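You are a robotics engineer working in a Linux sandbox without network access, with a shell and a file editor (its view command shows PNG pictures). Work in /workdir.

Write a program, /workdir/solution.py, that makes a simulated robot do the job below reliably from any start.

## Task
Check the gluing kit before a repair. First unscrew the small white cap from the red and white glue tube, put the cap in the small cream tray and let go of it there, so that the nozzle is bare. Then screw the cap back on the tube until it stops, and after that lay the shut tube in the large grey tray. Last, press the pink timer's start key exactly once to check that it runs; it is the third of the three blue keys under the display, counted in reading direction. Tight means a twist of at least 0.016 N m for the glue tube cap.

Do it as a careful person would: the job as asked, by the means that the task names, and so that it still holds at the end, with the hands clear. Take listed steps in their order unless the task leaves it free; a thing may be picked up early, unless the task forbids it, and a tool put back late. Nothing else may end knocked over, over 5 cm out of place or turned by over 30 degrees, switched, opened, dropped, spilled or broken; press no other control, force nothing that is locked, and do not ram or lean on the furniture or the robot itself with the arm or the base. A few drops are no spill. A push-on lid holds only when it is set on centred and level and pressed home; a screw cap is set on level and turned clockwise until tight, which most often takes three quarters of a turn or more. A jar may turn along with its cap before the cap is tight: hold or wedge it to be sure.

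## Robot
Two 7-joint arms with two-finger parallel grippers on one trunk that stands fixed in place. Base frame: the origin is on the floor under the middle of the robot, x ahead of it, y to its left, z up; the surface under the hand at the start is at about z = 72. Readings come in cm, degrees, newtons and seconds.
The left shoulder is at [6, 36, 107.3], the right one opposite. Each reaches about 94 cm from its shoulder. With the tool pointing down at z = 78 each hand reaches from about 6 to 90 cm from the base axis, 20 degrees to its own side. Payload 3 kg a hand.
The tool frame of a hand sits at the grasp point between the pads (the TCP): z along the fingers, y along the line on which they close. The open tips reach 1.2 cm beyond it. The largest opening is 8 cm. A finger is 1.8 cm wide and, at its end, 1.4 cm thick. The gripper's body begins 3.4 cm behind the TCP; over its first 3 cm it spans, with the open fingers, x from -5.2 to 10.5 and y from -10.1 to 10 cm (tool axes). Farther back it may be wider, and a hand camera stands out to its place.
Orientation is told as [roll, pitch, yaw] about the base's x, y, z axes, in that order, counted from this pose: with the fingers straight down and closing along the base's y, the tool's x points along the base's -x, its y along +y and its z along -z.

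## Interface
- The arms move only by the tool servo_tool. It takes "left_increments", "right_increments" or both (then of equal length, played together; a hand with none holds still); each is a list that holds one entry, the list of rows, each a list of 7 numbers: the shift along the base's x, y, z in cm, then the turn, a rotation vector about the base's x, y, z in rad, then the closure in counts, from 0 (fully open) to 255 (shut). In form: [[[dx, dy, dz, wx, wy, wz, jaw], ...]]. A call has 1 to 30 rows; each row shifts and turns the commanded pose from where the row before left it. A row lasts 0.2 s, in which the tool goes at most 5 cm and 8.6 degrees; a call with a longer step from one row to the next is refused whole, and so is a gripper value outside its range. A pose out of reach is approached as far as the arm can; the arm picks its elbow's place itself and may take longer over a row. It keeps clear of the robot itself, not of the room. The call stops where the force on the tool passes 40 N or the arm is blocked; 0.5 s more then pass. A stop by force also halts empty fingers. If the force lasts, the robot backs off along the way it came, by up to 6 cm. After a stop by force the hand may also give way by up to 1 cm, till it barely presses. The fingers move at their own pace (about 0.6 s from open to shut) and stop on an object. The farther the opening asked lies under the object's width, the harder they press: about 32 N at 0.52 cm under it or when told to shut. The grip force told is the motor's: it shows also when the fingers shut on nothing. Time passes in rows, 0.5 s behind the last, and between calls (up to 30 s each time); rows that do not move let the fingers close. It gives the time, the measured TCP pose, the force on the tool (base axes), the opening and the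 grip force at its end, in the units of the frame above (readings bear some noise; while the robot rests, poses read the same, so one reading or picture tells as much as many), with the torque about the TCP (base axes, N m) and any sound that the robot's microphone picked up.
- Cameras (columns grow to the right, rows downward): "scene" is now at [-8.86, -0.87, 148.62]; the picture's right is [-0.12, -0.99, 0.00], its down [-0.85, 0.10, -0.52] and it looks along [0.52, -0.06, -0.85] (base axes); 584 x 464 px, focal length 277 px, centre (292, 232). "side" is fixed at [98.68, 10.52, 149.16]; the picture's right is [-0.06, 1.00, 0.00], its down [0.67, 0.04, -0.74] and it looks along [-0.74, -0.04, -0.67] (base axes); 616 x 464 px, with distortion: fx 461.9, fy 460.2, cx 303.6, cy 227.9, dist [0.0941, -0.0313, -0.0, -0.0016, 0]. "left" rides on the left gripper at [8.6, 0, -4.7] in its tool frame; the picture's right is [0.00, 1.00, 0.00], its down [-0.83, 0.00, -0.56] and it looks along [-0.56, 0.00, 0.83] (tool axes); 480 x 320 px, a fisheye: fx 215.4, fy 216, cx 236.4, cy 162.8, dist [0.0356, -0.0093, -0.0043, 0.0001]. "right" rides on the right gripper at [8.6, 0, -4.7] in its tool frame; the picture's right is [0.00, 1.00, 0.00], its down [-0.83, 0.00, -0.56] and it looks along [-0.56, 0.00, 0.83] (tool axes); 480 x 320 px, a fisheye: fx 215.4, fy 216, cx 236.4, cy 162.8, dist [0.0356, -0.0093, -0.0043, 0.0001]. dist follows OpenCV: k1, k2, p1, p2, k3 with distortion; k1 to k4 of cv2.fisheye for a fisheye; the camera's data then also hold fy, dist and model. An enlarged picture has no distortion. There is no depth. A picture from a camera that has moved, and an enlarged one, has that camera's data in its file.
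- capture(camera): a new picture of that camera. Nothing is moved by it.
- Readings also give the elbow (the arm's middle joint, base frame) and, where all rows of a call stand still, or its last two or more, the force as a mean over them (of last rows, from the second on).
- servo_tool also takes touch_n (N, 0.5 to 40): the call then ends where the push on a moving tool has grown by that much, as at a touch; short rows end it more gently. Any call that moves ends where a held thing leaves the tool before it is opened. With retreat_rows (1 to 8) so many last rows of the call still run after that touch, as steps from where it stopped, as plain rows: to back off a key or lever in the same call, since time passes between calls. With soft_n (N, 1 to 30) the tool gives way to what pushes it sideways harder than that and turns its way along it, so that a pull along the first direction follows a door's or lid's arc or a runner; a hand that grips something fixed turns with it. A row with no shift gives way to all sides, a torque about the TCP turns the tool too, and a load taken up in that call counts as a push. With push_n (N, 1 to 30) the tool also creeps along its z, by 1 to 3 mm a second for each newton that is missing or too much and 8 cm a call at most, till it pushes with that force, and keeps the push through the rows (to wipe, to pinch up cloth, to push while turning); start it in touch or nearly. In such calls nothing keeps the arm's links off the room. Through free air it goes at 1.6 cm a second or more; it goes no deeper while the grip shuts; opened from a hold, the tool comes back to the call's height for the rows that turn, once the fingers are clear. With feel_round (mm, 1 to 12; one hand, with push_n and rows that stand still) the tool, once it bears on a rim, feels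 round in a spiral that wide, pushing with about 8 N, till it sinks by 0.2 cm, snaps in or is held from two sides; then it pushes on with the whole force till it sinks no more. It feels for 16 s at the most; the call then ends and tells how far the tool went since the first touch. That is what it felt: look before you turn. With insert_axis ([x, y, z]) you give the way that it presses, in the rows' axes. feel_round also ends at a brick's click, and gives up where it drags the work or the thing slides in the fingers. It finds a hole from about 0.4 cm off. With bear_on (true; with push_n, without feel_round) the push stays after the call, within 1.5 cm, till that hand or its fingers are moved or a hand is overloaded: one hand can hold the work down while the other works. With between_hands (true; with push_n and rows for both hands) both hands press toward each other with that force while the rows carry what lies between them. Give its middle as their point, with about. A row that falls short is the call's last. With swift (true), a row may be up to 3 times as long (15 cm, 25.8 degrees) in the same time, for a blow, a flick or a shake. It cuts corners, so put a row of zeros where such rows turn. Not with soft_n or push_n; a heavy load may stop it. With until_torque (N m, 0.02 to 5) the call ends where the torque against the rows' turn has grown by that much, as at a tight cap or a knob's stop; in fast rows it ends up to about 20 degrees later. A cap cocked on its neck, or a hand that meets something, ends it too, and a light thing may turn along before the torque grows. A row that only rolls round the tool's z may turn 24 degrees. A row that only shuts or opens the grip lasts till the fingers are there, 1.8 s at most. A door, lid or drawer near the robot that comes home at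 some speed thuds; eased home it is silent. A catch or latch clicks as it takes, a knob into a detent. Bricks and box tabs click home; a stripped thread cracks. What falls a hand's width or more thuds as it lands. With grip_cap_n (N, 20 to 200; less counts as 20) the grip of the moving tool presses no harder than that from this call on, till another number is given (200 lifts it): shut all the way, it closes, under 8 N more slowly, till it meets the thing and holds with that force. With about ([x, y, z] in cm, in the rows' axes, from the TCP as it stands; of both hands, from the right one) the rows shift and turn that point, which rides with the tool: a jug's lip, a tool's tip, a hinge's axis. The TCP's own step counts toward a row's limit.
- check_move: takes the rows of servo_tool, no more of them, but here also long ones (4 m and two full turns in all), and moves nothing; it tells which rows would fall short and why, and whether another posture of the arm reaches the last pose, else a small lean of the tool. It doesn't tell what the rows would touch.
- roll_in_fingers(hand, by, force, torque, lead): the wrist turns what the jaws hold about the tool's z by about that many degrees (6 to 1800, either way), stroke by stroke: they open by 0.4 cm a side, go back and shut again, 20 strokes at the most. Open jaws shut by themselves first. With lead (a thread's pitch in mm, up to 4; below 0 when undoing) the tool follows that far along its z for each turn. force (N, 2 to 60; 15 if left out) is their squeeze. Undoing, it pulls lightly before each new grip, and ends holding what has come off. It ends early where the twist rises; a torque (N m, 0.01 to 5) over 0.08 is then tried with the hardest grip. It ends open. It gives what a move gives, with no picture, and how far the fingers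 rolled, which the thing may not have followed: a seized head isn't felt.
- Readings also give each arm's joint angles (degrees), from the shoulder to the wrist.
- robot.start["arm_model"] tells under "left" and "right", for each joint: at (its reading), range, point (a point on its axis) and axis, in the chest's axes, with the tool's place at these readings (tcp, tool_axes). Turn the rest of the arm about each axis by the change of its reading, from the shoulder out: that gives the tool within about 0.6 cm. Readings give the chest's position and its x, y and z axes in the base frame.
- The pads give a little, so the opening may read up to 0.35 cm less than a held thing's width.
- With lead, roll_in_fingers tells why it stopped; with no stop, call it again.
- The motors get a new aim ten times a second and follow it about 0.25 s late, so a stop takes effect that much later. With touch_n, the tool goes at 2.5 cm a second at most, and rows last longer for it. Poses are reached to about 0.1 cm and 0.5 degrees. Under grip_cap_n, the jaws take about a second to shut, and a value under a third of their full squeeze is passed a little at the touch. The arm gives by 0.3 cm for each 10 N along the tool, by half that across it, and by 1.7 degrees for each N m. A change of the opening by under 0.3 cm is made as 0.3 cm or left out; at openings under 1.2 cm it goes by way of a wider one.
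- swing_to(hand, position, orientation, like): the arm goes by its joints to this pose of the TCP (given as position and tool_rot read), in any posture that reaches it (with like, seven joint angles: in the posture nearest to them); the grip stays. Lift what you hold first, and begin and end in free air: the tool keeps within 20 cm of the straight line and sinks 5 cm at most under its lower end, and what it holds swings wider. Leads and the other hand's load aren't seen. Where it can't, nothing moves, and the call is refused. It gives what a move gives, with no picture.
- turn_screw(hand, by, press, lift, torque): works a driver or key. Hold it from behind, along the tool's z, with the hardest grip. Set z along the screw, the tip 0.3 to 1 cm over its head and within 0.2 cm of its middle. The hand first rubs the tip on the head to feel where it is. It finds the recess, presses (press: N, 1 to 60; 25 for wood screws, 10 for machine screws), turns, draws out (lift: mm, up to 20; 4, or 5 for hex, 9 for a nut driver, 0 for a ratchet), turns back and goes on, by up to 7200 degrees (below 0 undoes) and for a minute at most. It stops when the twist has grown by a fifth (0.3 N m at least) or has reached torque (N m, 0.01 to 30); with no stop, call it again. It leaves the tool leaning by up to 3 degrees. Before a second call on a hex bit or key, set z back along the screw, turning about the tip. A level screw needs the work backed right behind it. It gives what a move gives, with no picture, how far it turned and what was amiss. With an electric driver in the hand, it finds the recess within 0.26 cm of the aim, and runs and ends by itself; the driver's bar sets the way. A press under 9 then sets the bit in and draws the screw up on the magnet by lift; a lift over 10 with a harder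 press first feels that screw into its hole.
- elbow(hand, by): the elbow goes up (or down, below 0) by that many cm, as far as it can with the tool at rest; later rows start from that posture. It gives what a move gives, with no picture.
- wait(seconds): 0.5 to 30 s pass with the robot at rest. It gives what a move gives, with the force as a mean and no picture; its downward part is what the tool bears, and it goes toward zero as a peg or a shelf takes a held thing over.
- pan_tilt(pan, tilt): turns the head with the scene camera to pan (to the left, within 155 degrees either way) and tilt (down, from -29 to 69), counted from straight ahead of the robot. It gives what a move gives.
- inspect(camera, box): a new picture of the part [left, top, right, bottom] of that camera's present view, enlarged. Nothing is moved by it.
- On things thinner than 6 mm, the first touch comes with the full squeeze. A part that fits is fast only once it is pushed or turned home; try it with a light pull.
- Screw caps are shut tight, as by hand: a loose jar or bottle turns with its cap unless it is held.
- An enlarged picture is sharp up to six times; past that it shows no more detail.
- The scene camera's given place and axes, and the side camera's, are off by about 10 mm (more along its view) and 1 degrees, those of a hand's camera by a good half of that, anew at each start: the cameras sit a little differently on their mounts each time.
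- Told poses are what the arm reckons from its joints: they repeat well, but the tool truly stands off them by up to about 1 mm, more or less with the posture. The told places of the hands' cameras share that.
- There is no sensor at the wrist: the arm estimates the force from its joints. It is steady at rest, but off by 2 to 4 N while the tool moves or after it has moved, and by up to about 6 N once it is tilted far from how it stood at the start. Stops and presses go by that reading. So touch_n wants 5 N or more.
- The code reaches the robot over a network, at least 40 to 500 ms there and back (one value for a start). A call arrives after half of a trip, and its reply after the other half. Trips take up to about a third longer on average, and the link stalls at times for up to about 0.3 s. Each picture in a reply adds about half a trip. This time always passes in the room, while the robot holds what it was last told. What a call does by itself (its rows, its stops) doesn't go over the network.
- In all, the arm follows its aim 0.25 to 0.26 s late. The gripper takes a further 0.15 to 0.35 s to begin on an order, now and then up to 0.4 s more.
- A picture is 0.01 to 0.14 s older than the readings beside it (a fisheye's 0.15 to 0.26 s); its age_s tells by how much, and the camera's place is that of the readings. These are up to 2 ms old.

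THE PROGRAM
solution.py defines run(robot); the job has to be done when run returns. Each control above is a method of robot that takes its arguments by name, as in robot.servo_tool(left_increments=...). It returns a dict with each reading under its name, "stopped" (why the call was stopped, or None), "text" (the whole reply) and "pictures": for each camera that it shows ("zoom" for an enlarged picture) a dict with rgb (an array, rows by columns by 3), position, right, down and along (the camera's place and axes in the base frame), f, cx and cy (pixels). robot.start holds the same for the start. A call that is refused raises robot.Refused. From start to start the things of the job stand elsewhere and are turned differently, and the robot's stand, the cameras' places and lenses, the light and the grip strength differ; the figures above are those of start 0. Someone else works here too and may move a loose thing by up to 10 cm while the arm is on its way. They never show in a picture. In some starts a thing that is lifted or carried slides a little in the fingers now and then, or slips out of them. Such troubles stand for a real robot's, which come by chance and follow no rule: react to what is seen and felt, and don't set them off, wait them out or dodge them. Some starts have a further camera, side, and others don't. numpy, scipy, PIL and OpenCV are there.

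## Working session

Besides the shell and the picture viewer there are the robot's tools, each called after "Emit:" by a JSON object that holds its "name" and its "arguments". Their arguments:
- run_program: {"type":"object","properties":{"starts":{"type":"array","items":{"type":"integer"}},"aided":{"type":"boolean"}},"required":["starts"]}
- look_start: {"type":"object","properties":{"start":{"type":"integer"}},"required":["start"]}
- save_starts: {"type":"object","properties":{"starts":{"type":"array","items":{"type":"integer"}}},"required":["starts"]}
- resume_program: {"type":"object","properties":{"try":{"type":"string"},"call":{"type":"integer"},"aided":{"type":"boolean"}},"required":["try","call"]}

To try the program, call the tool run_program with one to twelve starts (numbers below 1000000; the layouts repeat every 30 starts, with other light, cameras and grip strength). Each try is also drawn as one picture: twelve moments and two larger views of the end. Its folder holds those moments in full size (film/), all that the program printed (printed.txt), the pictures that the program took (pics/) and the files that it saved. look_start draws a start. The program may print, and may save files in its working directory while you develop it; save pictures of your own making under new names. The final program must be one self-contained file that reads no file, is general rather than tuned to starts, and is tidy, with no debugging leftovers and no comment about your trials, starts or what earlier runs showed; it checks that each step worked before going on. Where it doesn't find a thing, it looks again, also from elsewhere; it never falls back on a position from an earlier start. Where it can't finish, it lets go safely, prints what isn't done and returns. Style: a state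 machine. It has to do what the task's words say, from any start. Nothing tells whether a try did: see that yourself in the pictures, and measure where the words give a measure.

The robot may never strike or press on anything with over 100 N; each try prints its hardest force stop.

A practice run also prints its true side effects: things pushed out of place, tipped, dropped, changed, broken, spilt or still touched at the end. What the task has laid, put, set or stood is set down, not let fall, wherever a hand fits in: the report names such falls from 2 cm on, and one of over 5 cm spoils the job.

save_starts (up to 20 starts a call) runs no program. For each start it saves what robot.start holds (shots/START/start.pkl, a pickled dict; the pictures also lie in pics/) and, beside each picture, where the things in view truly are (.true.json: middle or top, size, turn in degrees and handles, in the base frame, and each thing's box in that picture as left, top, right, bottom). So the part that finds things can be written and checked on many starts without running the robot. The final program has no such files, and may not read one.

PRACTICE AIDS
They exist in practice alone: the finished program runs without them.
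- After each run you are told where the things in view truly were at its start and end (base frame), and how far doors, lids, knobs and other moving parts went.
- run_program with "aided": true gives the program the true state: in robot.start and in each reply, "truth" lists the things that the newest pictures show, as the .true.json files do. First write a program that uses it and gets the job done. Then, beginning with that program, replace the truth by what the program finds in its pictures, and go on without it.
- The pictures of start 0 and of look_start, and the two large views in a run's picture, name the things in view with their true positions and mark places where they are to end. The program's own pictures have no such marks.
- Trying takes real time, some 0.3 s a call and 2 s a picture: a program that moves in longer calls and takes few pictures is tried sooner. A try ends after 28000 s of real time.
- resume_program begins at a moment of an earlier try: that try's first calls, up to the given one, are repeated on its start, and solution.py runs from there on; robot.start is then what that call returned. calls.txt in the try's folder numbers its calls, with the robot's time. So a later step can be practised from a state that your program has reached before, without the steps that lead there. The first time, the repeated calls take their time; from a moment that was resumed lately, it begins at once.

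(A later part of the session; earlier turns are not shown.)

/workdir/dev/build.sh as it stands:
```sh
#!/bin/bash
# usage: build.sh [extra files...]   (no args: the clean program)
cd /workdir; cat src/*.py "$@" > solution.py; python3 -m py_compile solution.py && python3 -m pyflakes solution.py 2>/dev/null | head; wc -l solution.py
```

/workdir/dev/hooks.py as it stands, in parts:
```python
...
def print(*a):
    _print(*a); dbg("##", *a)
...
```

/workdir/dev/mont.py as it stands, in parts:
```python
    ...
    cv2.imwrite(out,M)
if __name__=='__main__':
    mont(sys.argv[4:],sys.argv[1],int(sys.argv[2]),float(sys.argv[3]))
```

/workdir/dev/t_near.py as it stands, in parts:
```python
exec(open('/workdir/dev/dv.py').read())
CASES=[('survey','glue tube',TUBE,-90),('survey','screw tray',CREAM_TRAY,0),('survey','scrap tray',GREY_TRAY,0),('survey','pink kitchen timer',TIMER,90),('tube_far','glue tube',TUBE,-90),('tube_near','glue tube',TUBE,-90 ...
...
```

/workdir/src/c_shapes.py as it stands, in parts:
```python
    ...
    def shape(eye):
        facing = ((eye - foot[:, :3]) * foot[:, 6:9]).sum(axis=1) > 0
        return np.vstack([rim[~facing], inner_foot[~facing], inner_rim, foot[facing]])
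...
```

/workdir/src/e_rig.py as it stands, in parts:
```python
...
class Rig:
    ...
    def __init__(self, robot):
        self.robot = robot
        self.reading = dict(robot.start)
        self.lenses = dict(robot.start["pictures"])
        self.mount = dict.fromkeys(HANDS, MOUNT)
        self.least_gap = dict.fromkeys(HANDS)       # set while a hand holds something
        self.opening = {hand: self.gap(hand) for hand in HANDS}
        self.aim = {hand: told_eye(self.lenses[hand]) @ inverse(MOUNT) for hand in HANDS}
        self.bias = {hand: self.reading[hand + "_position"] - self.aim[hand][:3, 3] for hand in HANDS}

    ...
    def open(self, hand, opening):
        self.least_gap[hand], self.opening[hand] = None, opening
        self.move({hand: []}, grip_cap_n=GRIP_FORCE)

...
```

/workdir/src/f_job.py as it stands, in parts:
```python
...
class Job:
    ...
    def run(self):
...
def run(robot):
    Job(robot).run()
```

View /workdir/runs/014_start39/film.png

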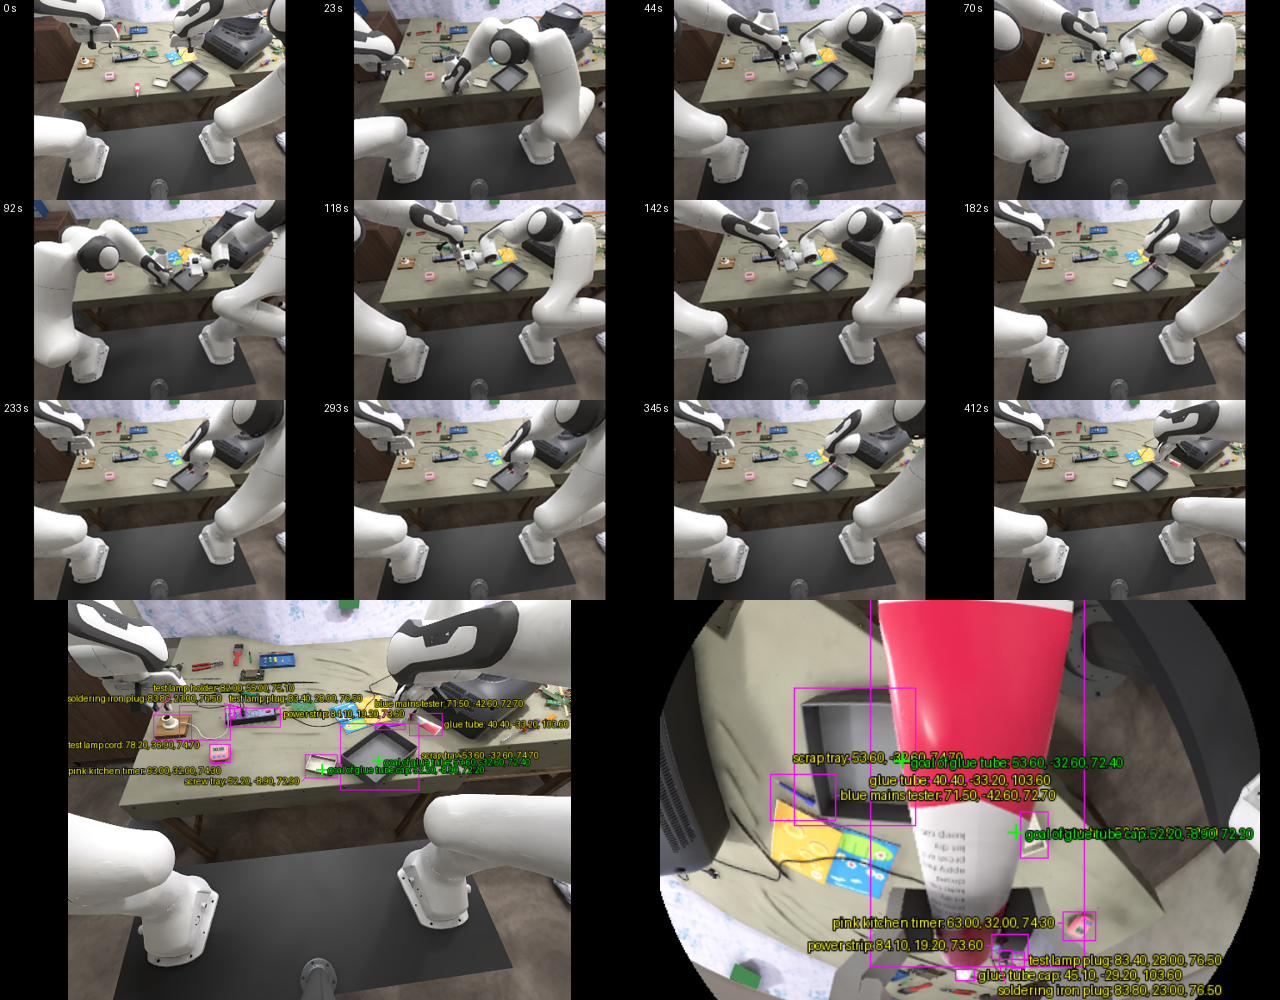

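```bash
cd /workdir; grep -n "## 91 s" runs/014_start33/dbg.txt; awk '/## 91 s/{f=1} f{print; n++} n>75{exit}' runs/014_start33/dbg.txt | cut -c1-230
```

```text
96:## 91 s: SEAT_CAP
## 91 s: SEAT_CAP
71 91.5 shift<rise L L [67.3   3.87 81.17] y-23 j13 g 1.12 F [-0.9 -1.  -0.7] | R [ 54.9 -14.   89. ] j-158 g 2.32 F [3.6 1.6 0. ] Mz 0.14  
72 93.2 go<seat_cap L L [58.88  5.98 99.7 ] y10 j42 g 1.12 F [ 0.  -1.   0.3] | R [ 54.8 -13.9  89. ] j-158 g 2.32 F [ 3.5  2.  -1. ] Mz -0.11  
73 94.9 hold_tube_up<seat_cap R L [58.92  6.02 99.69] y10 j42 g 1.12 F [-0.7 -2.1  0.8] | R [58.9  6.1 89. ] j-149 g 2.32 F [2.6 1.1 1.4] Mz 0.02  
74 pic 20 right look<measure_grip tube [58.8, 6.5, 86.5] t0 y-173.0  cap [59.0, 6.1, 99.5] t3 y-170.0
   fit 18 measure_grip<hold_tube_up pics [20] v [ 0.03  0.01 -0.3   0.11 -0.88 -0.39] sh [0.66]
75 96.0 bring_left_over<seat_cap L L [58.83  6.38 96.53] y10 j42 g 1.12 F [-0.5 -1.3 -1.4] | R [58.9  6.1 89. ] j-148 g 2.32 F [2.5 0.6 0. ] Mz -0.09  
76 97.5 spin<sight_tube L L [58.86  6.43 96.49] y-80 j-44 g 1.12 F [-0.5 -0.6 -2.1] | R [58.9  6.1 89. ] j-148 g 2.32 F [2.5 0.6 0. ] Mz -0.1  
77 pic 21 left look<sight_tube tube [58.8, 6.4, 86.5] t0 y-173.0  cap [59.0, 6.6, 96.3] t2 y101.0
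78 99.1 spin<sight_tube L L [58.9   6.45 96.54] y10 j42 g 1.12 F [-0.6 -0.6 -0.7] | R [58.9  6.1 89. ] j-148 g 2.32 F [ 2.7  0.4 -0.2] Mz -0.09  
79 pic 22 left look<sight_tube tube [58.8, 6.4, 86.5] t0 y-173.0  cap [58.9, 6.5, 96.4] t3 y-170.0
   fit 19 sight_tube<seat_cap pics [20, 21, 22] v [ 0.   -0.19  0.02  0.15  0.39 -1.23 -0.16 -0.01  0.02] sh [0.52 0.6  0.73 0.41 0.63]
80 pic 23 left look<sight_cap_and_neck tube [58.8, 6.4, 86.5] t0 y-173.0  cap [58.9, 6.5, 96.4] t3 y-170.0
81 pic 24 right look<sight_cap_and_neck tube [58.8, 6.4, 86.5] t0 y-173.0  cap [58.9, 6.6, 96.4] t3 y-170.0
   fit 20 measure_held_cap<sight_cap_and_neck pics [23] v [ 0.05 -0.   -0.04  0.51 -0.08] sh [0.76]
   fit 21 sight_cap_and_neck<seat_cap pics [20, 23, 24] v [ 0.01  0.03 -0.04 -0.01 -0.04 -0.18 -0.14  0.03 -0.03  0.03 -0.    0.03 -0.04  0.14] sh [0.62 0.75 0.47 0.75 0.45 0.59]
82 101.5 seat_cap<_run_code L L [58.66  6.26 93.85] y10 j43 g 1.12 F [-0.6 -0.7  0.5] | R [58.9  6.1 89. ] j-148 g 2.32 F [ 2.6  0.5 -0.2] Mz -0.09  
83 103.3 seat_cap<_run_code L L [58.73  6.27 93.43] y10 j43 g 1.12 F [-0.1  0.2  4.5] | R [58.9  6.  88.9] j-148 g 2.32 F [ 3.5  1.3 -4.2] Mz -0.05  
84 104.0 seat_cap<_run_code L L [58.69  6.28 93.72] y10 j43 g 1.12 F [-0.4  1.  -2.9] | R [58.9  6.1 89. ] j-148 g 2.32 F [ 3.5  2.4 -0.3] Mz 0.01  
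85 105.8 seat_cap<_run_code L L [58.71  6.19 93.46] y10 j43 g 1.12 F [-2.2 -1.2  1.4] | R [58.9  6.  88.9] j-148 g 2.32 F [ 4.5  1.3 -3.4] Mz 0.09  
86 106.5 seat_cap<_run_code L L [58.67  6.22 93.76] y10 j43 g 1.12 F [ 0.3 -0.3 -2. ] | R [58.9  6.  89. ] j-148 g 2.32 F [ 3.5  1.1 -0.1] Mz 0.12  
87 108.3 seat_cap<_run_code L L [58.79  6.23 93.44] y10 j43 g 1.12 F [-0.9 -0.8  4.1] | R [58.9  6.  88.9] j-148 g 2.32 F [ 5.5  1.6 -4.6] Mz 0.24  
88 109.0 seat_cap<_run_code L L [58.8   6.27 93.78] y10 j43 g 1.12 F [ 1.1  0.9 -1.9] | R [58.9  6.1 89.1] j-148 g 2.32 F [ 4.1  1.9 -1. ] Mz 0.06  
89 110.8 seat_cap<_run_code L L [58.79  6.32 93.41] y10 j43 g 1.12 F [-2.1 -0.1  4.5] | R [58.9  6.  88.9] j-148 g 2.32 F [ 4.3  1.3 -4.9] Mz -0.04  
90 111.5 seat_cap<_run_code L L [58.78  6.35 93.8 ] y10 j43 g 1.12 F [ 0.3 -1.3 -0.6] | R [58.9  6.  89. ] j-148 g 2.32 F [ 4.2  1.8 -1.7] Mz 0.14  
91 113.2 seat_cap<_run_code L L [58.71  6.36 93.46] y10 j43 g 1.12 F [-0.2 -1.6  3. ] | R [58.9  6.  88.9] j-148 g 2.32 F [ 4.   2.3 -3.7] Mz 0.1  
92 114.0 seat_cap<_run_code L L [58.69  6.39 93.8 ] y10 j43 g 1.12 F [0.1 0.3 0.4] | R [58.9  6.  89. ] j-148 g 2.32 F [ 3.4  1.4 -0.4] Mz 0.05  
93 115.7 seat_cap<_run_code L L [58.66  6.33 93.47] y10 j43 g 1.12 F [ 0.4 -1.3  2.5] | R [58.9  6.  88.9] j-148 g 2.32 F [ 3.3  2.2 -3.9] Mz 0.1  
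94 116.5 seat_cap<_run_code L L [58.62  6.37 93.85] y10 j43 g 1.12 F [-0.2 -0.7 -1.5] | R [58.9  6.  89. ] j-148 g 2.32 F [ 2.9  1.4 -1.3] Mz 0.0  
95 118.2 seat_cap<_run_code L L [58.67  6.23 93.49] y10 j43 g 1.12 F [ 0.2 -0.5  3.7] | R [58.9  6.  88.9] j-148 g 2.32 F [ 2.8  1.3 -3.7] Mz -0.14  
96 119.0 seat_cap<_run_code L L [58.67  6.22 93.77] y10 j43 g 1.12 F [-0.2 -1.5 -0.7] | R [58.9  6.1 89. ] j-148 g 2.32 F [ 3.   2.2 -0.4] Mz -0.06  
97 120.7 seat_cap<_run_code L L [58.75  6.16 93.43] y10 j43 g 1.12 F [-2.1 -1.   3.6] | R [58.9  6.  88.9] j-148 g 2.32 F [ 3.5  1.5 -3.6] Mz -0.05  
98 121.5 seat_cap<_run_code L L [58.76  6.15 93.78] y10 j43 g 1.12 F [-1.2  0.6 -2.7] | R [58.9  6.  89. ] j-148 g 2.32 F [3.4 0.8 0.6] Mz -0.08  
99 123.2 seat_cap<_run_code L L [58.77  6.16 93.5 ] y10 j43 g 1.12 F [-2.  -0.4  2.4] | R [58.9  6.  88.9] j-148 g 2.32 F [ 4.3  0.8 -3.2] Mz -0.1  
100 124.0 seat_cap<_run_code L L [58.76  6.17 93.75] y10 j43 g 1.12 F [-1.4 -0.2 -1.5] | R [58.9  6.1 89. ] j-148 g 2.32 F [ 4.5  1.5 -0.1] Mz 0.0  
101 125.7 seat_cap<_run_code L L [58.82  6.23 93.48] y10 j43 g 1.12 F [-1.4 -0.1  2.7] | R [58.9  6.  88.9] j-148 g 2.35 F [ 5.7  1.2 -3.6] Mz 0.0  
102 126.4 seat_cap<_run_code L L [58.81  6.25 93.76] y10 j43 g 1.12 F [-2.4 -0.9 -0.7] | R [58.9  6.1 89. ] j-148 g 2.32 F [4.6 1.1 0.3] Mz -0.13  
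103 128.2 seat_cap<_run_code L L [58.8   6.29 93.48] y10 j43 g 1.12 F [-1.9 -0.5  3.8] | R [58.9  6.1 88.9] j-148 g 2.35 F [ 5.   1.8 -2.9] Mz -0.07  
104 128.9 seat_cap<_run_code L L [58.81  6.31 93.8 ] y10 j43 g 1.12 F [-1.8 -2.  -0.8] | R [58.9  6.1 89. ] j-148 g 2.32 F [4.4 2.1 0.1] Mz 0.05  
105 130.7 seat_cap<_run_code L L [58.76  6.34 93.48] y10 j43 g 1.12 F [-2.2 -2.6  2.2] | R [58.9  6.1 88.9] j-148 g 2.35 F [ 4.6  2.7 -3.2] Mz 0.19  
106 131.4 seat_cap<_run_code L L [58.81  6.38 93.81] y10 j43 g 1.12 F [-2.8 -2.9 -1. ] | R [59.   6.1 89. ] j-148 g 2.32 F [4.5 2.3 0.4] Mz 0.08  
107 133.2 seat_cap<_run_code L L [58.75  6.42 93.5 ] y10 j43 g 1.12 F [-2.5 -1.   2.8] | R [58.9  6.1 88.9] j-148 g 2.35 F [ 4.2  2.6 -2.2] Mz 0.08  
108 134.3 seat_cap<_run_code L L [58.78  6.39 93.45] y10 j43 g 1.12 F [-3.5 -1.3  6.2] | R [59.   6.  88.9] j-148 g 2.35 F [ 4.8  1.7 -5.3] Mz 0.03  
## 134 s: TIGHTEN
109 140.8 start_thread<tighten L L [58.78  6.53 93.12] y138 j-175 g 1.12 F [-2.6 -2.5 -2.3] | R [59.   6.1 89.1] j-148 g 2.35 F [6.1 3.7 1.6] Mz -0.18  
110 141.6 start_thread<tighten L L [58.78  6.53 93.12] y138 j-175 g 1.12 F [-2.7 -2.5 -2.2] | R [59.   6.1 89.1] j-148 g 2.35 F [6.2 3.7 1.6] Mz -0.19  
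111 142.7 cap_is_caught<start_thread L L [58.79  6.55 93.17] y138 j-175 g 1.12 F [-2.7 -2.3 -3.5] | R [59.   6.1 89.1] j-148 g 2.35 F [6.1 3.4 2.9] Mz -0.14  
112 143.9 cap_is_caught<start_thread L L [58.77  6.52 93.31] y138 j-175 g 1.12 F [-2.  -1.6 -6.6] | R [59.   6.1 89.2] j-148 g 2.32 F [4.2 4.  5.4] Mz -0.17  
113 145.2 start_thread<tighten L L [58.87  6.54 96.91] y138 j-177 g 0.0 F [ 0.7 -1.8  0.4] | R [58.9  6.  89. ] j-148 g 2.35 F [ 2.5  2.6 -0.3] Mz -0.03 stopped in row 3 (left hand): the held thing left the tool; the commanded pos
114 146.2 start_thread<tighten  L [58.85  6.5  96.91] y138 j-177 g 0.0 F [-0.2 -1.7 -0.8] | R [58.8  6.  89. ] j-148 g 2.35 F [ 2.5  2.7 -0.5] Mz -0.02  
##   the left hand lost what it held
115 148.2 note<_run_code  L [58.85  6.5  96.91] y138 j-177 g 0.0 F [-0.2 -1.5 -1. ] | R [58.8  6.  89. ] j-148 g 2.35 F [ 2.5  2.7 -0.5] Mz -0.02  
## 148 s: FETCH_CAP
116 149.0 shift<rise L L [58.88  6.62 99.49] y138 j-179 g 0.0 F [-1. -1. -1.] | R [58.9  6.  89. ] j-148 g 2.35 F [ 2.9  1.9 -0.2] Mz -0.01  
117 150.7 go<make_room R L [58.89  6.55 99.48] y138 j-178 g 0.0 F [-0.3  0.1 -2.5] | R [ 54.3 -16.4  89. ] j-159 g 2.35 F [ 3.8  3.6 -0.2] Mz 0.29  
118 157.1 go<find_cap L L [60.84  6.52 93.08] y-0 j33 g 2.6 F [-0.6 -0.7 -0.4] | R [ 54.3 -16.4  89. ] j-159 g 2.35 F [ 2.   0.6 -0.4] Mz 0.09  
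119 pic 25 left look<find_cap tube [54.3, -16.1, 86.5] t3 y175.0  cap [54.3, -15.8, 92.9] t3 y-53.0
120 158.3 go<make_room R L [60.84  6.58 93.06] y-0 j33 g 2.6 F [ 0.7 -1.2 -0.6] | R [ 54.  -18.5  88.9] j-160 g 2.35 F [3.9 1.4 0.2] Mz 0.08  
121 159.5 go<find_cap L L [66.6  -1.58 84.03] y10 j47 g 2.6 F [ 0.5 -1.  -0.3] | R [ 53.9 -18.6  89. ] j-160 g 2.35 F [ 3.1  1.3 -0.3] Mz 0.13  
122 160.5 go<view_cap L L [66.61 -1.54 80.59] y10 j47 g 2.6 F [-0.8 -0.5 -1. ] | R [ 53.9 -18.5  89. ] j-160 g 2.35 F [3.9 1.2 0. ] Mz 0.26  
123 pic 26 left look<view_cap tube [53.9, -18.3, 86.5] t3 y174.0  cap [53.9, -17.9, 92.9] t3 y-54.0
124 161.9 spin<view_cap L L [66.59 -1.58 80.59] y-50 j-6 g 2.6 F [ 0.3 -1.4  1.2] | R [ 53.9 -18.5  89. ] j-160 g 2.35 F [ 3.5  1.1 -0.2] Mz 0.16  
125 pic 27 left look<view_cap tube [53.9, -18.2, 86.5] t3 y174.0  cap [53.9, -17.9, 92.9] t3 y-54.0
   fit 22 refine<best_cap pics [26, 27] v [-0.03 -0.08  0.02  0.93 -2.29] sh [0.21 0.08]
   fit 23 refine<best_cap pics [26, 27] v [ 0.07 -0.03 -0.06 -0.23  0.87] sh [0.13 0.06]
   fit 24 refine<best_cap pics [26, 27] v [0.52 0.08 0.05 0.74 3.5 ] sh [0.21 0.22]
   fit 25 refine<best_cap pics [26, 27] v [-0.03  0.08 -0.11  3.55  5.36] sh [0.09 0.31]
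   fit 26 refine<best_cap pics [26, 27] v [-0.02 -0.09  0.04 -2.59  1.36] sh [0.02 0.1 ]
   fit 27 refine<best_cap pics [26, 27] v [-0.12  0.01 -0.08  3.96  5.81] sh [0.1  0.19]
   fit 28 refine<best_cap pics [26, 27] v [-0.08 -0.02  0.06  4.38  1.11] sh [0.23 0.08]
   fit 29 refine<best_cap pics [26, 27] v [-0.04 -0.05  0.06 -5.53 -1.03] sh [0.13 0.05]
   fit 30 refine<best_cap pics [26, 27] v [ 0.07 -0.01 -0.23  5.08 -0.62] sh [0.13 0.24]
   fit 31 refine<best_cap pics [26, 27] v [ 0.06 -0.15  0.13  0.08  1.32] sh [0.18 0.25]
   fit 32 refine<best_cap pics [26, 27] v [-0.06  0.03  0.08 -1.19 -0.79] sh [0.04 0.05]
   fit 33 refine<best_cap pics [26, 27] v [ 0.22 -0.13  0.12  4.41 -0.21] sh [0.2  0.18]
126 164.9 go<find_cap L L [64.11  8.75 84.16] y10 j42 g 2.6 F [ 0.7 -0.6 -1.1] | R [ 53.9 -18.5  89. ] j-160 g 2.35 F [2.6 2.4 0.8] Mz -0.09  
```

```bash
cd /workdir; sed -n 1,200p dev/aided1.py | grep -n -i "torque\|moment" | cut -c1-220; cat runs/013_start39/printed.txt | cut -c1-250 | sed -n 1,80p
```

```text
40:                if 'as much as was asked' not in o['stopped'] and 'torque' not in o['stopped']:
71:        l=s.last;print('  ',h,l[h+'_position'],'F',l[h+'_force'],'M',l[h+'_moment'],'gap',l[h+'_finger_gap'],'q',np.round(l[h+'_joint angles']).tolist())
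147:    b.grip('left',2.2);b.spin(180);b.grip('left',0);b.show('right');M0=b.last['right_moment'][2]
149:        y0=b.last['left_tool_rot'][2];o=b.spin(-50,-.02,turn=5,until_torque=.04);print('  turned',(y0-b.last['left_tool_rot'][2])%360,'dM',round(b.last['right_moment'][2]-M0,2),b.last['left_moment'],b.last['left_fing
150:        if b.last['right_moment'][2]-M0<-.045 or b.last['left_joint angles'][6]<-190:break
2s/6 survey scene [48.0, 9.9, 72.8] y-90 t85 | [41.8, 9.8, 73.3] y-90 t85
2s/8 fingers left [48.0, 9.9, 72.8] y-90 t85 | [41.8, 9.8, 73.3] y-90 t85
2s/10 fingers right [48.0, 9.9, 72.8] y-90 t85 | [41.8, 9.8, 73.3] y-90 t85
7s/21 tube_far right [48.0, 9.9, 72.8] y-90 t85 | [41.8, 9.8, 73.3] y-90 t85
9s/25 tube_near right [48.0, 9.9, 72.8] y-90 t85 | [41.8, 9.8, 73.3] y-90 t85
9s/27 fingers right [48.0, 9.9, 72.8] y-90 t85 | [41.8, 9.8, 73.3] y-90 t85
   right [45.77, 9.95, 73.45] F [0.1, 1.4, -0.1] M [0.03, 0.02, -0.04] gap 5.5 q [37.0, 44.0, 11.0, 108.0, -8.0, 32.0, -127.0]
13s/40 tube_gripped right [48.0, 10.0, 72.8] y-91 t85 in [2.28, -0.07, 0.46] | [41.8, 10.0, 73.3] y-91 t85
15s/49 tube_lifted right [47.9, 10.0, 76.8] y-91 t85 in [2.25, -0.06, 0.48] | [41.8, 10.0, 77.3] y-91 t85
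   right [45.7, 9.94, 77.47] F [0.2, 0.5, 0.7] M [0.06, -0.04, 0.0] gap 2.34 q [36.0, 39.0, 13.0, 110.0, -8.0, 35.0, -127.0]
   right [54.85, 8.03, 89.08] F [2.3, 2.7, -1.0] M [0.05, 0.08, -0.03] gap 2.34 q [-9.0, 50.0, 40.0, 108.0, 83.0, 60.0, -152.0]
20s/80 tube_held right [54.7, 8.5, 86.8] y-175 t0 in [2.28, 0.07, 0.49] | [54.7, 8.5, 93.0] y-175 t0
23s/99 capped left [54.7, 8.5, 86.8] y-175 t0 in [2.2, -0.02, 0.48] | [54.7, 8.5, 92.9] y-175 t0 in [-0.03, 0.02, 4.12]
24s/109 capped left [54.7, 8.5, 86.8] y-175 t0 in [2.21, -0.02, 0.47] | [54.7, 8.5, 92.9] y-175 t0 in [0.0, 0.04, 4.13]
26s/123 capped left [54.7, 8.5, 86.7] y-175 t0 in [2.31, -0.02, 0.47] | [54.7, 8.5, 92.9] y-175 t0 in [0.08, 0.01, 4.08]
28s/135 capped left [54.7, 8.5, 86.7] y-175 t0 in [2.31, -0.02, 0.47] | [54.7, 8.5, 92.9] y-175 t0 in [-0.01, -0.03, 4.1]
30s/148 around_cap left [54.7, 8.5, 86.7] y-175 t0 in [2.31, -0.02, 0.48] | [54.7, 8.5, 92.9] y-175 t0 in [0.03, -0.06, 0.12]
   left [54.68, 8.45, 93.03] F [-0.2, -0.3, 0.6] M [-0.01, -0.03, 0.03] gap 1.13 q [-10.0, 17.0, 40.0, 124.0, -16.0, 44.0, -136.0]
   right [54.77, 8.02, 89.0] F [3.4, 3.9, -0.6] M [-0.1, 0.06, 0.19] gap 2.34 q [-9.0, 50.0, 40.0, 109.0, 84.0, 60.0, -152.0]
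   left [54.68, 8.48, 93.2] F [-0.8, -0.9, 0.8] M [0.14, -0.12, 0.09] gap 1.12 q [20.0, 13.0, 10.0, 124.0, -3.0, 43.0, 96.0]
   right [54.79, 8.0, 89.06] F [5.9, 3.5, -0.4] M [0.03, 0.11, 0.41] gap 2.34 q [-9.0, 50.0, 40.0, 109.0, 84.0, 60.0, -152.0]
   left [54.65, 8.46, 93.22] F [0.8, -0.3, -0.5] M [0.02, 0.0, -0.04] gap 1.13 q [-10.0, 16.0, 40.0, 124.0, -15.0, 44.0, -136.0]
   right [54.78, 8.03, 89.06] F [4.2, 4.2, 0.3] M [-0.16, 0.1, 0.21] gap 2.34 q [-9.0, 50.0, 40.0, 109.0, 84.0, 60.0, -152.0]
   left [54.67, 8.47, 93.36] F [-0.2, 2.3, 0.2] M [0.08, -0.04, -0.06] gap 1.12 q [20.0, 13.0, 10.0, 124.0, -3.0, 43.0, 96.0]
   right [54.79, 7.98, 89.06] F [5.0, 2.7, -0.7] M [-0.03, 0.13, 0.37] gap 2.34 q [-9.0, 50.0, 40.0, 109.0, 84.0, 60.0, -152.0]
   left [54.66, 8.46, 93.4] F [-1.7, -0.7, 0.2] M [0.06, -0.14, 0.08] gap 1.13 q [-9.0, 16.0, 39.0, 124.0, -14.0, 45.0, -136.0]
   right [54.78, 8.03, 89.06] F [4.7, 4.1, -0.5] M [-0.07, 0.1, 0.2] gap 2.34 q [-9.0, 50.0, 40.0, 109.0, 84.0, 60.0, -152.0]
   left [54.72, 8.46, 93.57] F [-0.2, 0.2, -1.0] M [-0.03, -0.02, -0.08] gap 1.12 q [20.0, 12.0, 10.0, 124.0, -3.0, 44.0, 95.0]
   right [54.78, 8.02, 89.06] F [3.8, 3.9, -1.6] M [0.03, 0.02, 0.14] gap 2.34 q [-9.0, 50.0, 40.0, 109.0, 84.0, 60.0, -152.0]
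   right [54.78, 8.04, 89.06] F [3.5, 4.2, -1.6] M [0.07, 0.02, 0.14] gap 2.34 q [-9.0, 50.0, 40.0, 109.0, 84.0, 60.0, -152.0]
60s/339 pulled left [54.7, 8.5, 86.8] y-175 t1 in [2.26, 0.01, 0.47] | [54.7, 8.5, 93.8] y-176 t1 in [0.0, 0.02, 0.13]
64s/358 off left [54.7, 8.5, 86.8] y-175 t1 in [2.26, 0.01, 0.48] | [54.7, 8.5, 97.0] y130 t1 in [-0.04, 0.04, 0.2]
64s/362 off right [54.7, 8.5, 86.8] y-175 t1 in [2.26, 0.01, 0.48] | [54.7, 8.5, 97.0] y130 t1 in [-0.04, 0.04, 0.2]
69s/396 tray_far left [54.7, -26.3, 86.8] y-175 t1 in [2.24, -0.06, 0.55] | [54.2, -8.9, 84.0] y120 t1 in [-0.02, 0.01, 0.12]
69s/399 cap_in_hand left [54.6, -26.3, 86.8] y-175 t1 in [2.24, 0.04, 0.56] | [54.2, -8.9, 84.0] y120 t1 in [-0.02, 0.01, 0.12]
72s/411 tray_near left [54.7, -26.3, 86.8] y-175 t1 in [2.22, -0.05, 0.54] | [52.2, -9.0, 75.1] y120 t1 in [-0.01, -0.01, 0.2]
   left [52.17, -8.94, 74.36] F [-0.7, 1.0, 0.6] M [-0.15, -0.02, -0.03] gap 1.12 q [31.0, 47.0, 13.0, 102.0, -18.0, 33.0, 55.0]
   left [52.16, -8.94, 74.11] F [-1.5, 1.0, 0.5] M [-0.07, -0.14, -0.02] gap 1.12 q [31.0, 47.0, 13.0, 102.0, -18.0, 33.0, 55.0]
   left [52.17, -8.95, 74.07] F [-1.4, 1.2, 2.3] M [-0.1, -0.15, 0.02] gap 1.12 q [31.0, 47.0, 13.0, 102.0, -18.0, 33.0, 55.0]
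   left [52.18, -8.96, 74.07] F [-2.6, 2.2, 5.5] M [-0.07, -0.14, 0.04] gap 1.12 q [31.0, 48.0, 13.0, 102.0, -18.0, 33.0, 55.0]
79s/457 released left [54.7, -26.3, 86.8] y-175 t1 in [2.22, -0.04, 0.53] | [52.2, -8.9, 73.9] y120 t0 in [-0.04, 0.04, 0.16]
81s/470 standing left [54.7, -26.3, 86.8] y-175 t1 in [2.21, -0.05, 0.54] | [52.2, -8.9, 73.9] y120 t0
84s/479 standing left [54.7, -26.3, 86.8] y-175 t1 in [2.21, -0.04, 0.54] | [52.2, -8.9, 73.9] y120 t0
89s/507 regripped left [54.7, -26.3, 86.8] y-175 t1 in [2.21, -0.05, 0.54] | [52.1, -8.9, 73.9] y120 t0 in [0.03, 0.03, 0.22]
91s/514 cap_lifted left [54.7, -26.3, 86.8] y-175 t1 in [2.21, -0.05, 0.54] | [52.2, -8.9, 77.8] y120 t0 in [-0.1, -0.02, 0.24]
98s/553 nozzle left [54.6, 8.6, 86.8] y-175 t1 in [2.24, 0.04, 0.58] | [54.7, 8.5, 97.1] y175 t1 in [-0.03, 0.03, 0.17]
98s/555 ring right [54.6, 8.6, 86.8] y-175 t1 in [2.24, 0.04, 0.58] | [54.7, 8.5, 97.1] y175 t1 in [-0.03, 0.03, 0.17]
101s/571 nozzle left [54.6, 8.6, 86.8] y-175 t1 in [2.25, 0.04, 0.58] | [54.7, 8.5, 97.1] y40 t0 in [-0.0, 0.02, 0.18]
101s/573 ring right [54.6, 8.6, 86.8] y-175 t1 in [2.25, 0.04, 0.58] | [54.7, 8.5, 97.1] y40 t1 in [-0.0, 0.02, 0.18]
103s/583 nozzle left [54.6, 8.6, 86.8] y-175 t1 in [2.24, 0.05, 0.59] | [54.7, 8.5, 97.1] y130 t1 in [0.02, -0.01, 0.19]
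103s/586 ring right [54.6, 8.6, 86.8] y-175 t1 in [2.24, 0.05, 0.59] | [54.7, 8.5, 97.1] y130 t1 in [0.02, -0.01, 0.19]
106s/596 over_neck left [54.6, 8.5, 86.8] y-175 t1 in [2.24, 0.06, 0.5] | [54.6, 8.6, 94.1] y130 t1 in [0.01, 0.06, 0.21]
  dF -3.9
   left [54.65, 8.55, 93.8] F [-2.0, 0.2, 5.0] M [-0.1, -0.22, -0.18] gap 1.12 q [18.0, 12.0, 12.0, 124.0, -4.0, 44.0, 42.0]
  ! 126.1 servo_tool {'the left tool went since the first touch': [-0.02, -0.2, -0.6]}
  feel 17.299999999999997 , -80.0]
the left tool went since the first touch: [-0.02, -0.2, -0.6]
chest position: [-0.02, -0.0, 107.3]
chest axes: [[1.0, 0.0, 0.0], [0.0, 1.0, 0.0], [0.0, 0.0, 1.0]]
head pan, tilt: [-6.7, 58.5]
   left [54.63, 8.36, 93.15] F [-1.4, -0.3, 6.0] M [-0.21, -0.14, -0.06] gap 1.12 q [18.0, 13.0, 11.0, 124.0, -4.0, 43.0, 42.0]
   right [54.79, 8.02, 88.92] F [4.6, 4.6, -4.5] M [-0.43, 0.0, 0.26] gap 2.33 q [-9.0, 50.0, 40.0, 109.0, 84.0, 60.0, -152.0]
126s/703 felt left [54.7, 8.6, 86.5] y-174 t2 in [2.42, -0.02, 0.59] | [54.6, 8.4, 93.0] y130 t2 in [0.02, 0.04, 0.15]
   left [54.62, 8.41, 93.01] F [-1.0, 0.9, 6.3] M [-0.07, -0.17, 0.07] gap 1.11 q [-7.0, 16.0, 37.0, 124.0, -14.0, 44.0, -161.0]
   right [54.76, 7.99, 88.91] F [3.1, 2.7, -5.3] M [-0.36, 0.01, 0.11] gap 2.33 q [-9.0, 50.0, 40.0, 109.0, 84.0, 60.0, -152.0]
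131s/733 screwing left [54.7, 8.5, 86.5] y-174 t1 in [2.41, -0.03, 0.51] | [54.6, 8.4, 92.9] y-80 t1 in [-0.02, 0.02, 0.11]
   right [54.64, 8.02, 89.03] F [-0.5, 1.0, -0.5] M [-0.03, 0.02, 0.16] gap 2.34 q [-9.0, 50.0, 40.0, 109.0, 84.0, 60.0, -152.0]
141s/785 screwing left [54.5, 8.5, 86.6] y-174 t1 in [2.43, 0.05, 0.5] | [54.5, 8.5, 92.9] y79 t0 in [-0.1, -0.06, -0.31]
   right [54.76, 8.02, 89.02] F [3.9, 3.7, -0.4] M [-0.1, 0.08, 0.18] gap 2.33 q [-9.0, 50.0, 40.0, 109.0, 84.0, 60.0, -152.0]
  ! 148.9 servo_tool {'stopped': 'stopped in row 2 (left hand): the torque grew by the amount asked; the commanded pose is now the measured one'}
  turned 2.299999999999997 dM 0.01 [-0.12, -0.16, 0.02] 1.14
  ! 150.2 servo_tool {'stopped': 'stopped in row 3 (left hand): the torque grew by the amount asked; the commanded pose is now the measured one'}
  turned 4.800000000000001 dM -0.03 [0.05, -0.1, -0.14] 1.14
  ! 151.4 servo_tool {'stopped': 'stopped in row 2 (left hand): the torque grew by the amount asked; the commanded pose is now the measured one'}
  turned 3.4000000000000004 dM -0.02 [-0.11, -0.1, -0.04] 1.14
  ! 152.4 servo_tool {'stopped': 'stopped in row 2 (left hand): the torque grew by the amount asked; the commanded pose is now the measured one'}
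  turned 1.0999999999999996 dM -0.03 [0.0, 0.06, -0.02] 1.14
  turned 50.0 dM -0.03 [0.13, -0.1, -0.11] 1.14
  ! 156.9 servo_tool {'stopped': 'stopped in row 2 (left hand): the torque grew by the amount asked; the commanded pose is now the measured one'}
  turned 2.5 dM -0.05 [-0.25, -0.19, -0.06] 1.14
```

```bash
cd /workdir; cat dev/mont.py; cat > dev/rv.py <<'EOF'
# usage: rv.py RUN fit|pic n n n ...  -> v/r.png
import sys,pickle,cv2,numpy as np
sys.path.insert(0,'/workdir/dev')
def load(run):
    REC,OVER=pickle.load(open(f'/workdir/runs/{run}/rec.pkl','rb'))
    P={}
    for name,k,o in REC:
        for p in (o.get('pictures') or {}).values():
            if 'n' in p: P[p['n']]=p
    return REC,OVER,P
def tile(ims,cols,size):
    out=[]
    for im in ims:
        s=size/max(im.shape[:2]);im=cv2.resize(im,None,fx=s,fy=s,interpolation=cv2.INTER_AREA if s<1 else cv2.INTER_CUBIC)
        c=np.zeros((size,size,3),np.uint8);c[:im.shape[0],:im.shape[1]]=im[:size,:size];out.append(c)
    while len(out)%cols: out.append(np.zeros((size,size,3),np.uint8))
    return np.vstack([np.hstack(out[i:i+cols]) for i in range(0,len(out),cols)])
if __name__=='__main__':
    ims=[];run=None;mode='pic'
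    for a in sys.argv[1:]:
        if '_start' in a: REC,OVER,P=load(a);run=a;continue
        if a in('fit','pic'): mode=a;continue
        n=int(a)
        if mode=='pic':
            im=P[n]['rgb'][:,:,::-1].copy();cv2.putText(im,f'{run[-8:]} p{n}',(4,16),0,.55,(0,255,255),2);ims.append(im)
        else:
            who,sh,items=OVER[n];d={}
            for k,uv in items:
                im=d.setdefault(k,P[k]['rgb'][:,:,::-1].copy())
                for u,v in uv:
                    if abs(u)<5e3 and abs(v)<5e3: cv2.circle(im,(int(u*16),int(v*16)),22,(0,255,0),-1,cv2.LINE_AA,4)
            for k,im in d.items(): cv2.putText(im,f'f{n} p{k} {who[:14]}',(4,16),0,.55,(0,255,255),2);ims.append(im)
    cols=min(len(ims),3 if len(ims)<=6 else 4);size=640 if len(ims)<=2 else 500 if cols==3 else 380
    cv2.imwrite('/workdir/v/r.png',tile(ims,cols,size))
EOF
python3 dev/rv.py 014_start33 fit 21 014_start39 fit 21; grep "pic " runs/014_start33/dbg.txt | sed -n 9,25p | cut -c1-150
```

```text
import sys,cv2,numpy as np
def mont(files,out,cols=3,scale=1.0,labels=None):
    ims=[cv2.imread(f) if isinstance(f,str) else f for f in files]
    ims=[cv2.resize(i,None,fx=scale,fy=scale,interpolation=cv2.INTER_AREA if scale<1 else cv2.INTER_CUBIC) for i in ims]
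    h=max(i.shape[0] for i in ims);w=max(i.shape[1] for i in ims)
    rows=(len(ims)+cols-1)//cols
    M=np.zeros((rows*h,cols*w,3),np.uint8)
    for k,i in enumerate(ims):
        i=i.copy()
        lab=labels[k] if labels else (files[k][-32:] if isinstance(files[k],str) else str(k))
        cv2.putText(i,lab,(3,12),0,0.4,(0,0,0),3);cv2.putText(i,lab,(3,12),0,0.4,(0,255,255),1)
        M[k//cols*h:k//cols*h+i.shape[0],k%cols*w:k%cols*w+i.shape[1]]=i
    cv2.imwrite(out,M)
if __name__=='__main__':
    mont(sys.argv[4:],sys.argv[1],int(sys.argv[2]),float(sys.argv[3]))
22 pic 8 right look<measure_grip tube [58.9, 6.4, 86.8] t1 y-175.0  cap [58.9, 6.4, 92.9] t1 y-175.0
24 pic 9 left look<sight_tube tube [58.8, 6.5, 86.8] t1 y-174.0  cap [58.8, 6.4, 92.9] t1 y-174.0
26 pic 10 left look<sight_tube tube [58.8, 6.5, 86.8] t1 y-174.0  cap [58.8, 6.4, 92.9] t1 y-174.0
28 pic 11 left look<sight_tube tube [58.8, 6.5, 86.8] t1 y-174.0  cap [58.8, 6.4, 92.9] t1 y-174.0
44 pic 12 left look<sight_cap_and_neck tube [58.8, 6.4, 86.8] t0 y-174.0  cap [58.9, 6.3, 97.2] t2 y130.0
45 pic 13 right look<sight_cap_and_neck tube [58.8, 6.4, 86.8] t0 y-174.0  cap [58.9, 6.3, 97.2] t2 y130.0
49 pic 14 left look<look_for tube [54.9, -13.6, 86.5] t0 y176.0  cap [68.7, 3.7, 82.9] t0 y155.0
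50 pic 15 left look<stow_cap tube [54.9, -13.6, 86.5] t0 y176.0  cap [68.7, 3.7, 83.0] t0 y155.0
62 pic 16 left look<view_cap tube [54.9, -13.6, 86.4] t0 y176.0  cap [67.4, 3.9, 74.2] t3 y157.0
64 pic 17 left look<view_cap tube [54.9, -13.6, 86.5] t0 y176.0  cap [67.4, 3.9, 74.2] t3 y157.0
65 pic 18 left look<look_for tube [54.9, -13.6, 86.4] t0 y176.0  cap [67.4, 3.9, 74.2] t3 y157.0
67 pic 19 left look<fetch_cap tube [54.9, -13.6, 86.5] t0 y176.0  cap [67.4, 3.9, 74.2] t3 y157.0
74 pic 20 right look<measure_grip tube [58.8, 6.5, 86.5] t0 y-173.0  cap [59.0, 6.1, 99.5] t3 y-170.0
77 pic 21 left look<sight_tube tube [58.8, 6.4, 86.5] t0 y-173.0  cap [59.0, 6.6, 96.3] t2 y101.0
79 pic 22 left look<sight_tube tube [58.8, 6.4, 86.5] t0 y-173.0  cap [58.9, 6.5, 96.4] t3 y-170.0
80 pic 23 left look<sight_cap_and_neck tube [58.8, 6.4, 86.5] t0 y-173.0  cap [58.9, 6.5, 96.4] t3 y-170.0
81 pic 24 right look<sight_cap_and_neck tube [58.8, 6.4, 86.5] t0 y-173.0  cap [58.9, 6.6, 96.4] t3 y-170.0
```

View /workdir/v/r.png

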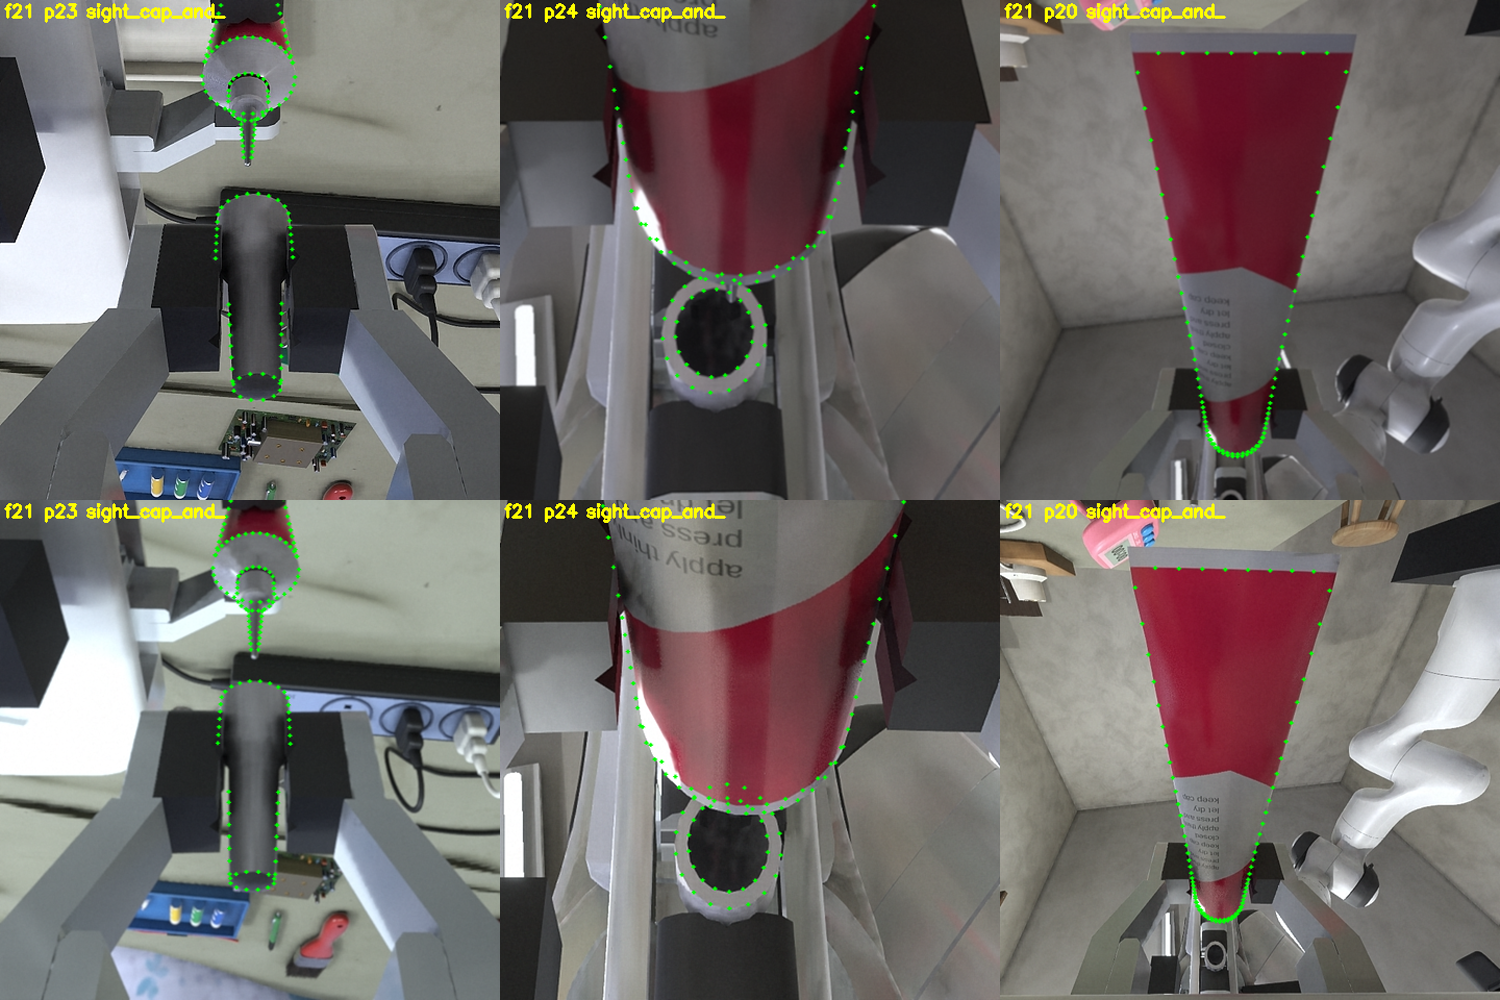

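```bash
cd /workdir; cat > dev/x1.py <<'EOF'
def run(robot):
    np.set_printoptions(precision=2, suppress=True, linewidth=200)
    o = robot.wait(seconds=0.5)
    last = [o]
    def mv(*steps, still=0):
        rows = [[*map(float, s), 0, 0, 0, 255] for s in steps] + [[0, 0, 0, 0, 0, 0, 255]] * still
        last[0] = robot.servo_tool(left_increments=[rows]); return np.array(last[0]["left_position"])
    F = lambda: np.array(last[0].get("right_mean force", last[0]["right_force"]))
    p = np.array(o["left_position"]); print(p, list(o))
    d = np.array([58.72, 6.33, 93.85]) - p
    p = mv(d / 3, d / 3, d / 3, still=1); print(p)
    for iy, y in enumerate([6.33, 6.41, 6.49, 6.57, 6.25]):
        for x in [58.56, 58.64, 58.72, 58.80, 58.88][::1 if iy % 2 == 0 else -1]:
            goal = np.array([x, y, 93.8]); tr = []
            for k in range(3):
                if k and np.linalg.norm((goal - p)[:2]) < 0.03: break
                p = mv(goal - p); tr.append((p - goal)[:2])
            up = p; f0 = F()
            q = mv((0, 0, -0.27), (0, 0, -0.27), still=2)
            print(goal[:2], "up", up, "down", q, "dF", F() - f0, "n", len(tr), "IN" if (F() - f0)[2] > -1.8 else "", np.array(tr).ravel())
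            p = mv((0, 0, 0.54))
EOF
dev/build.sh dev/x1.py
```

```text
1578 solution.py
```

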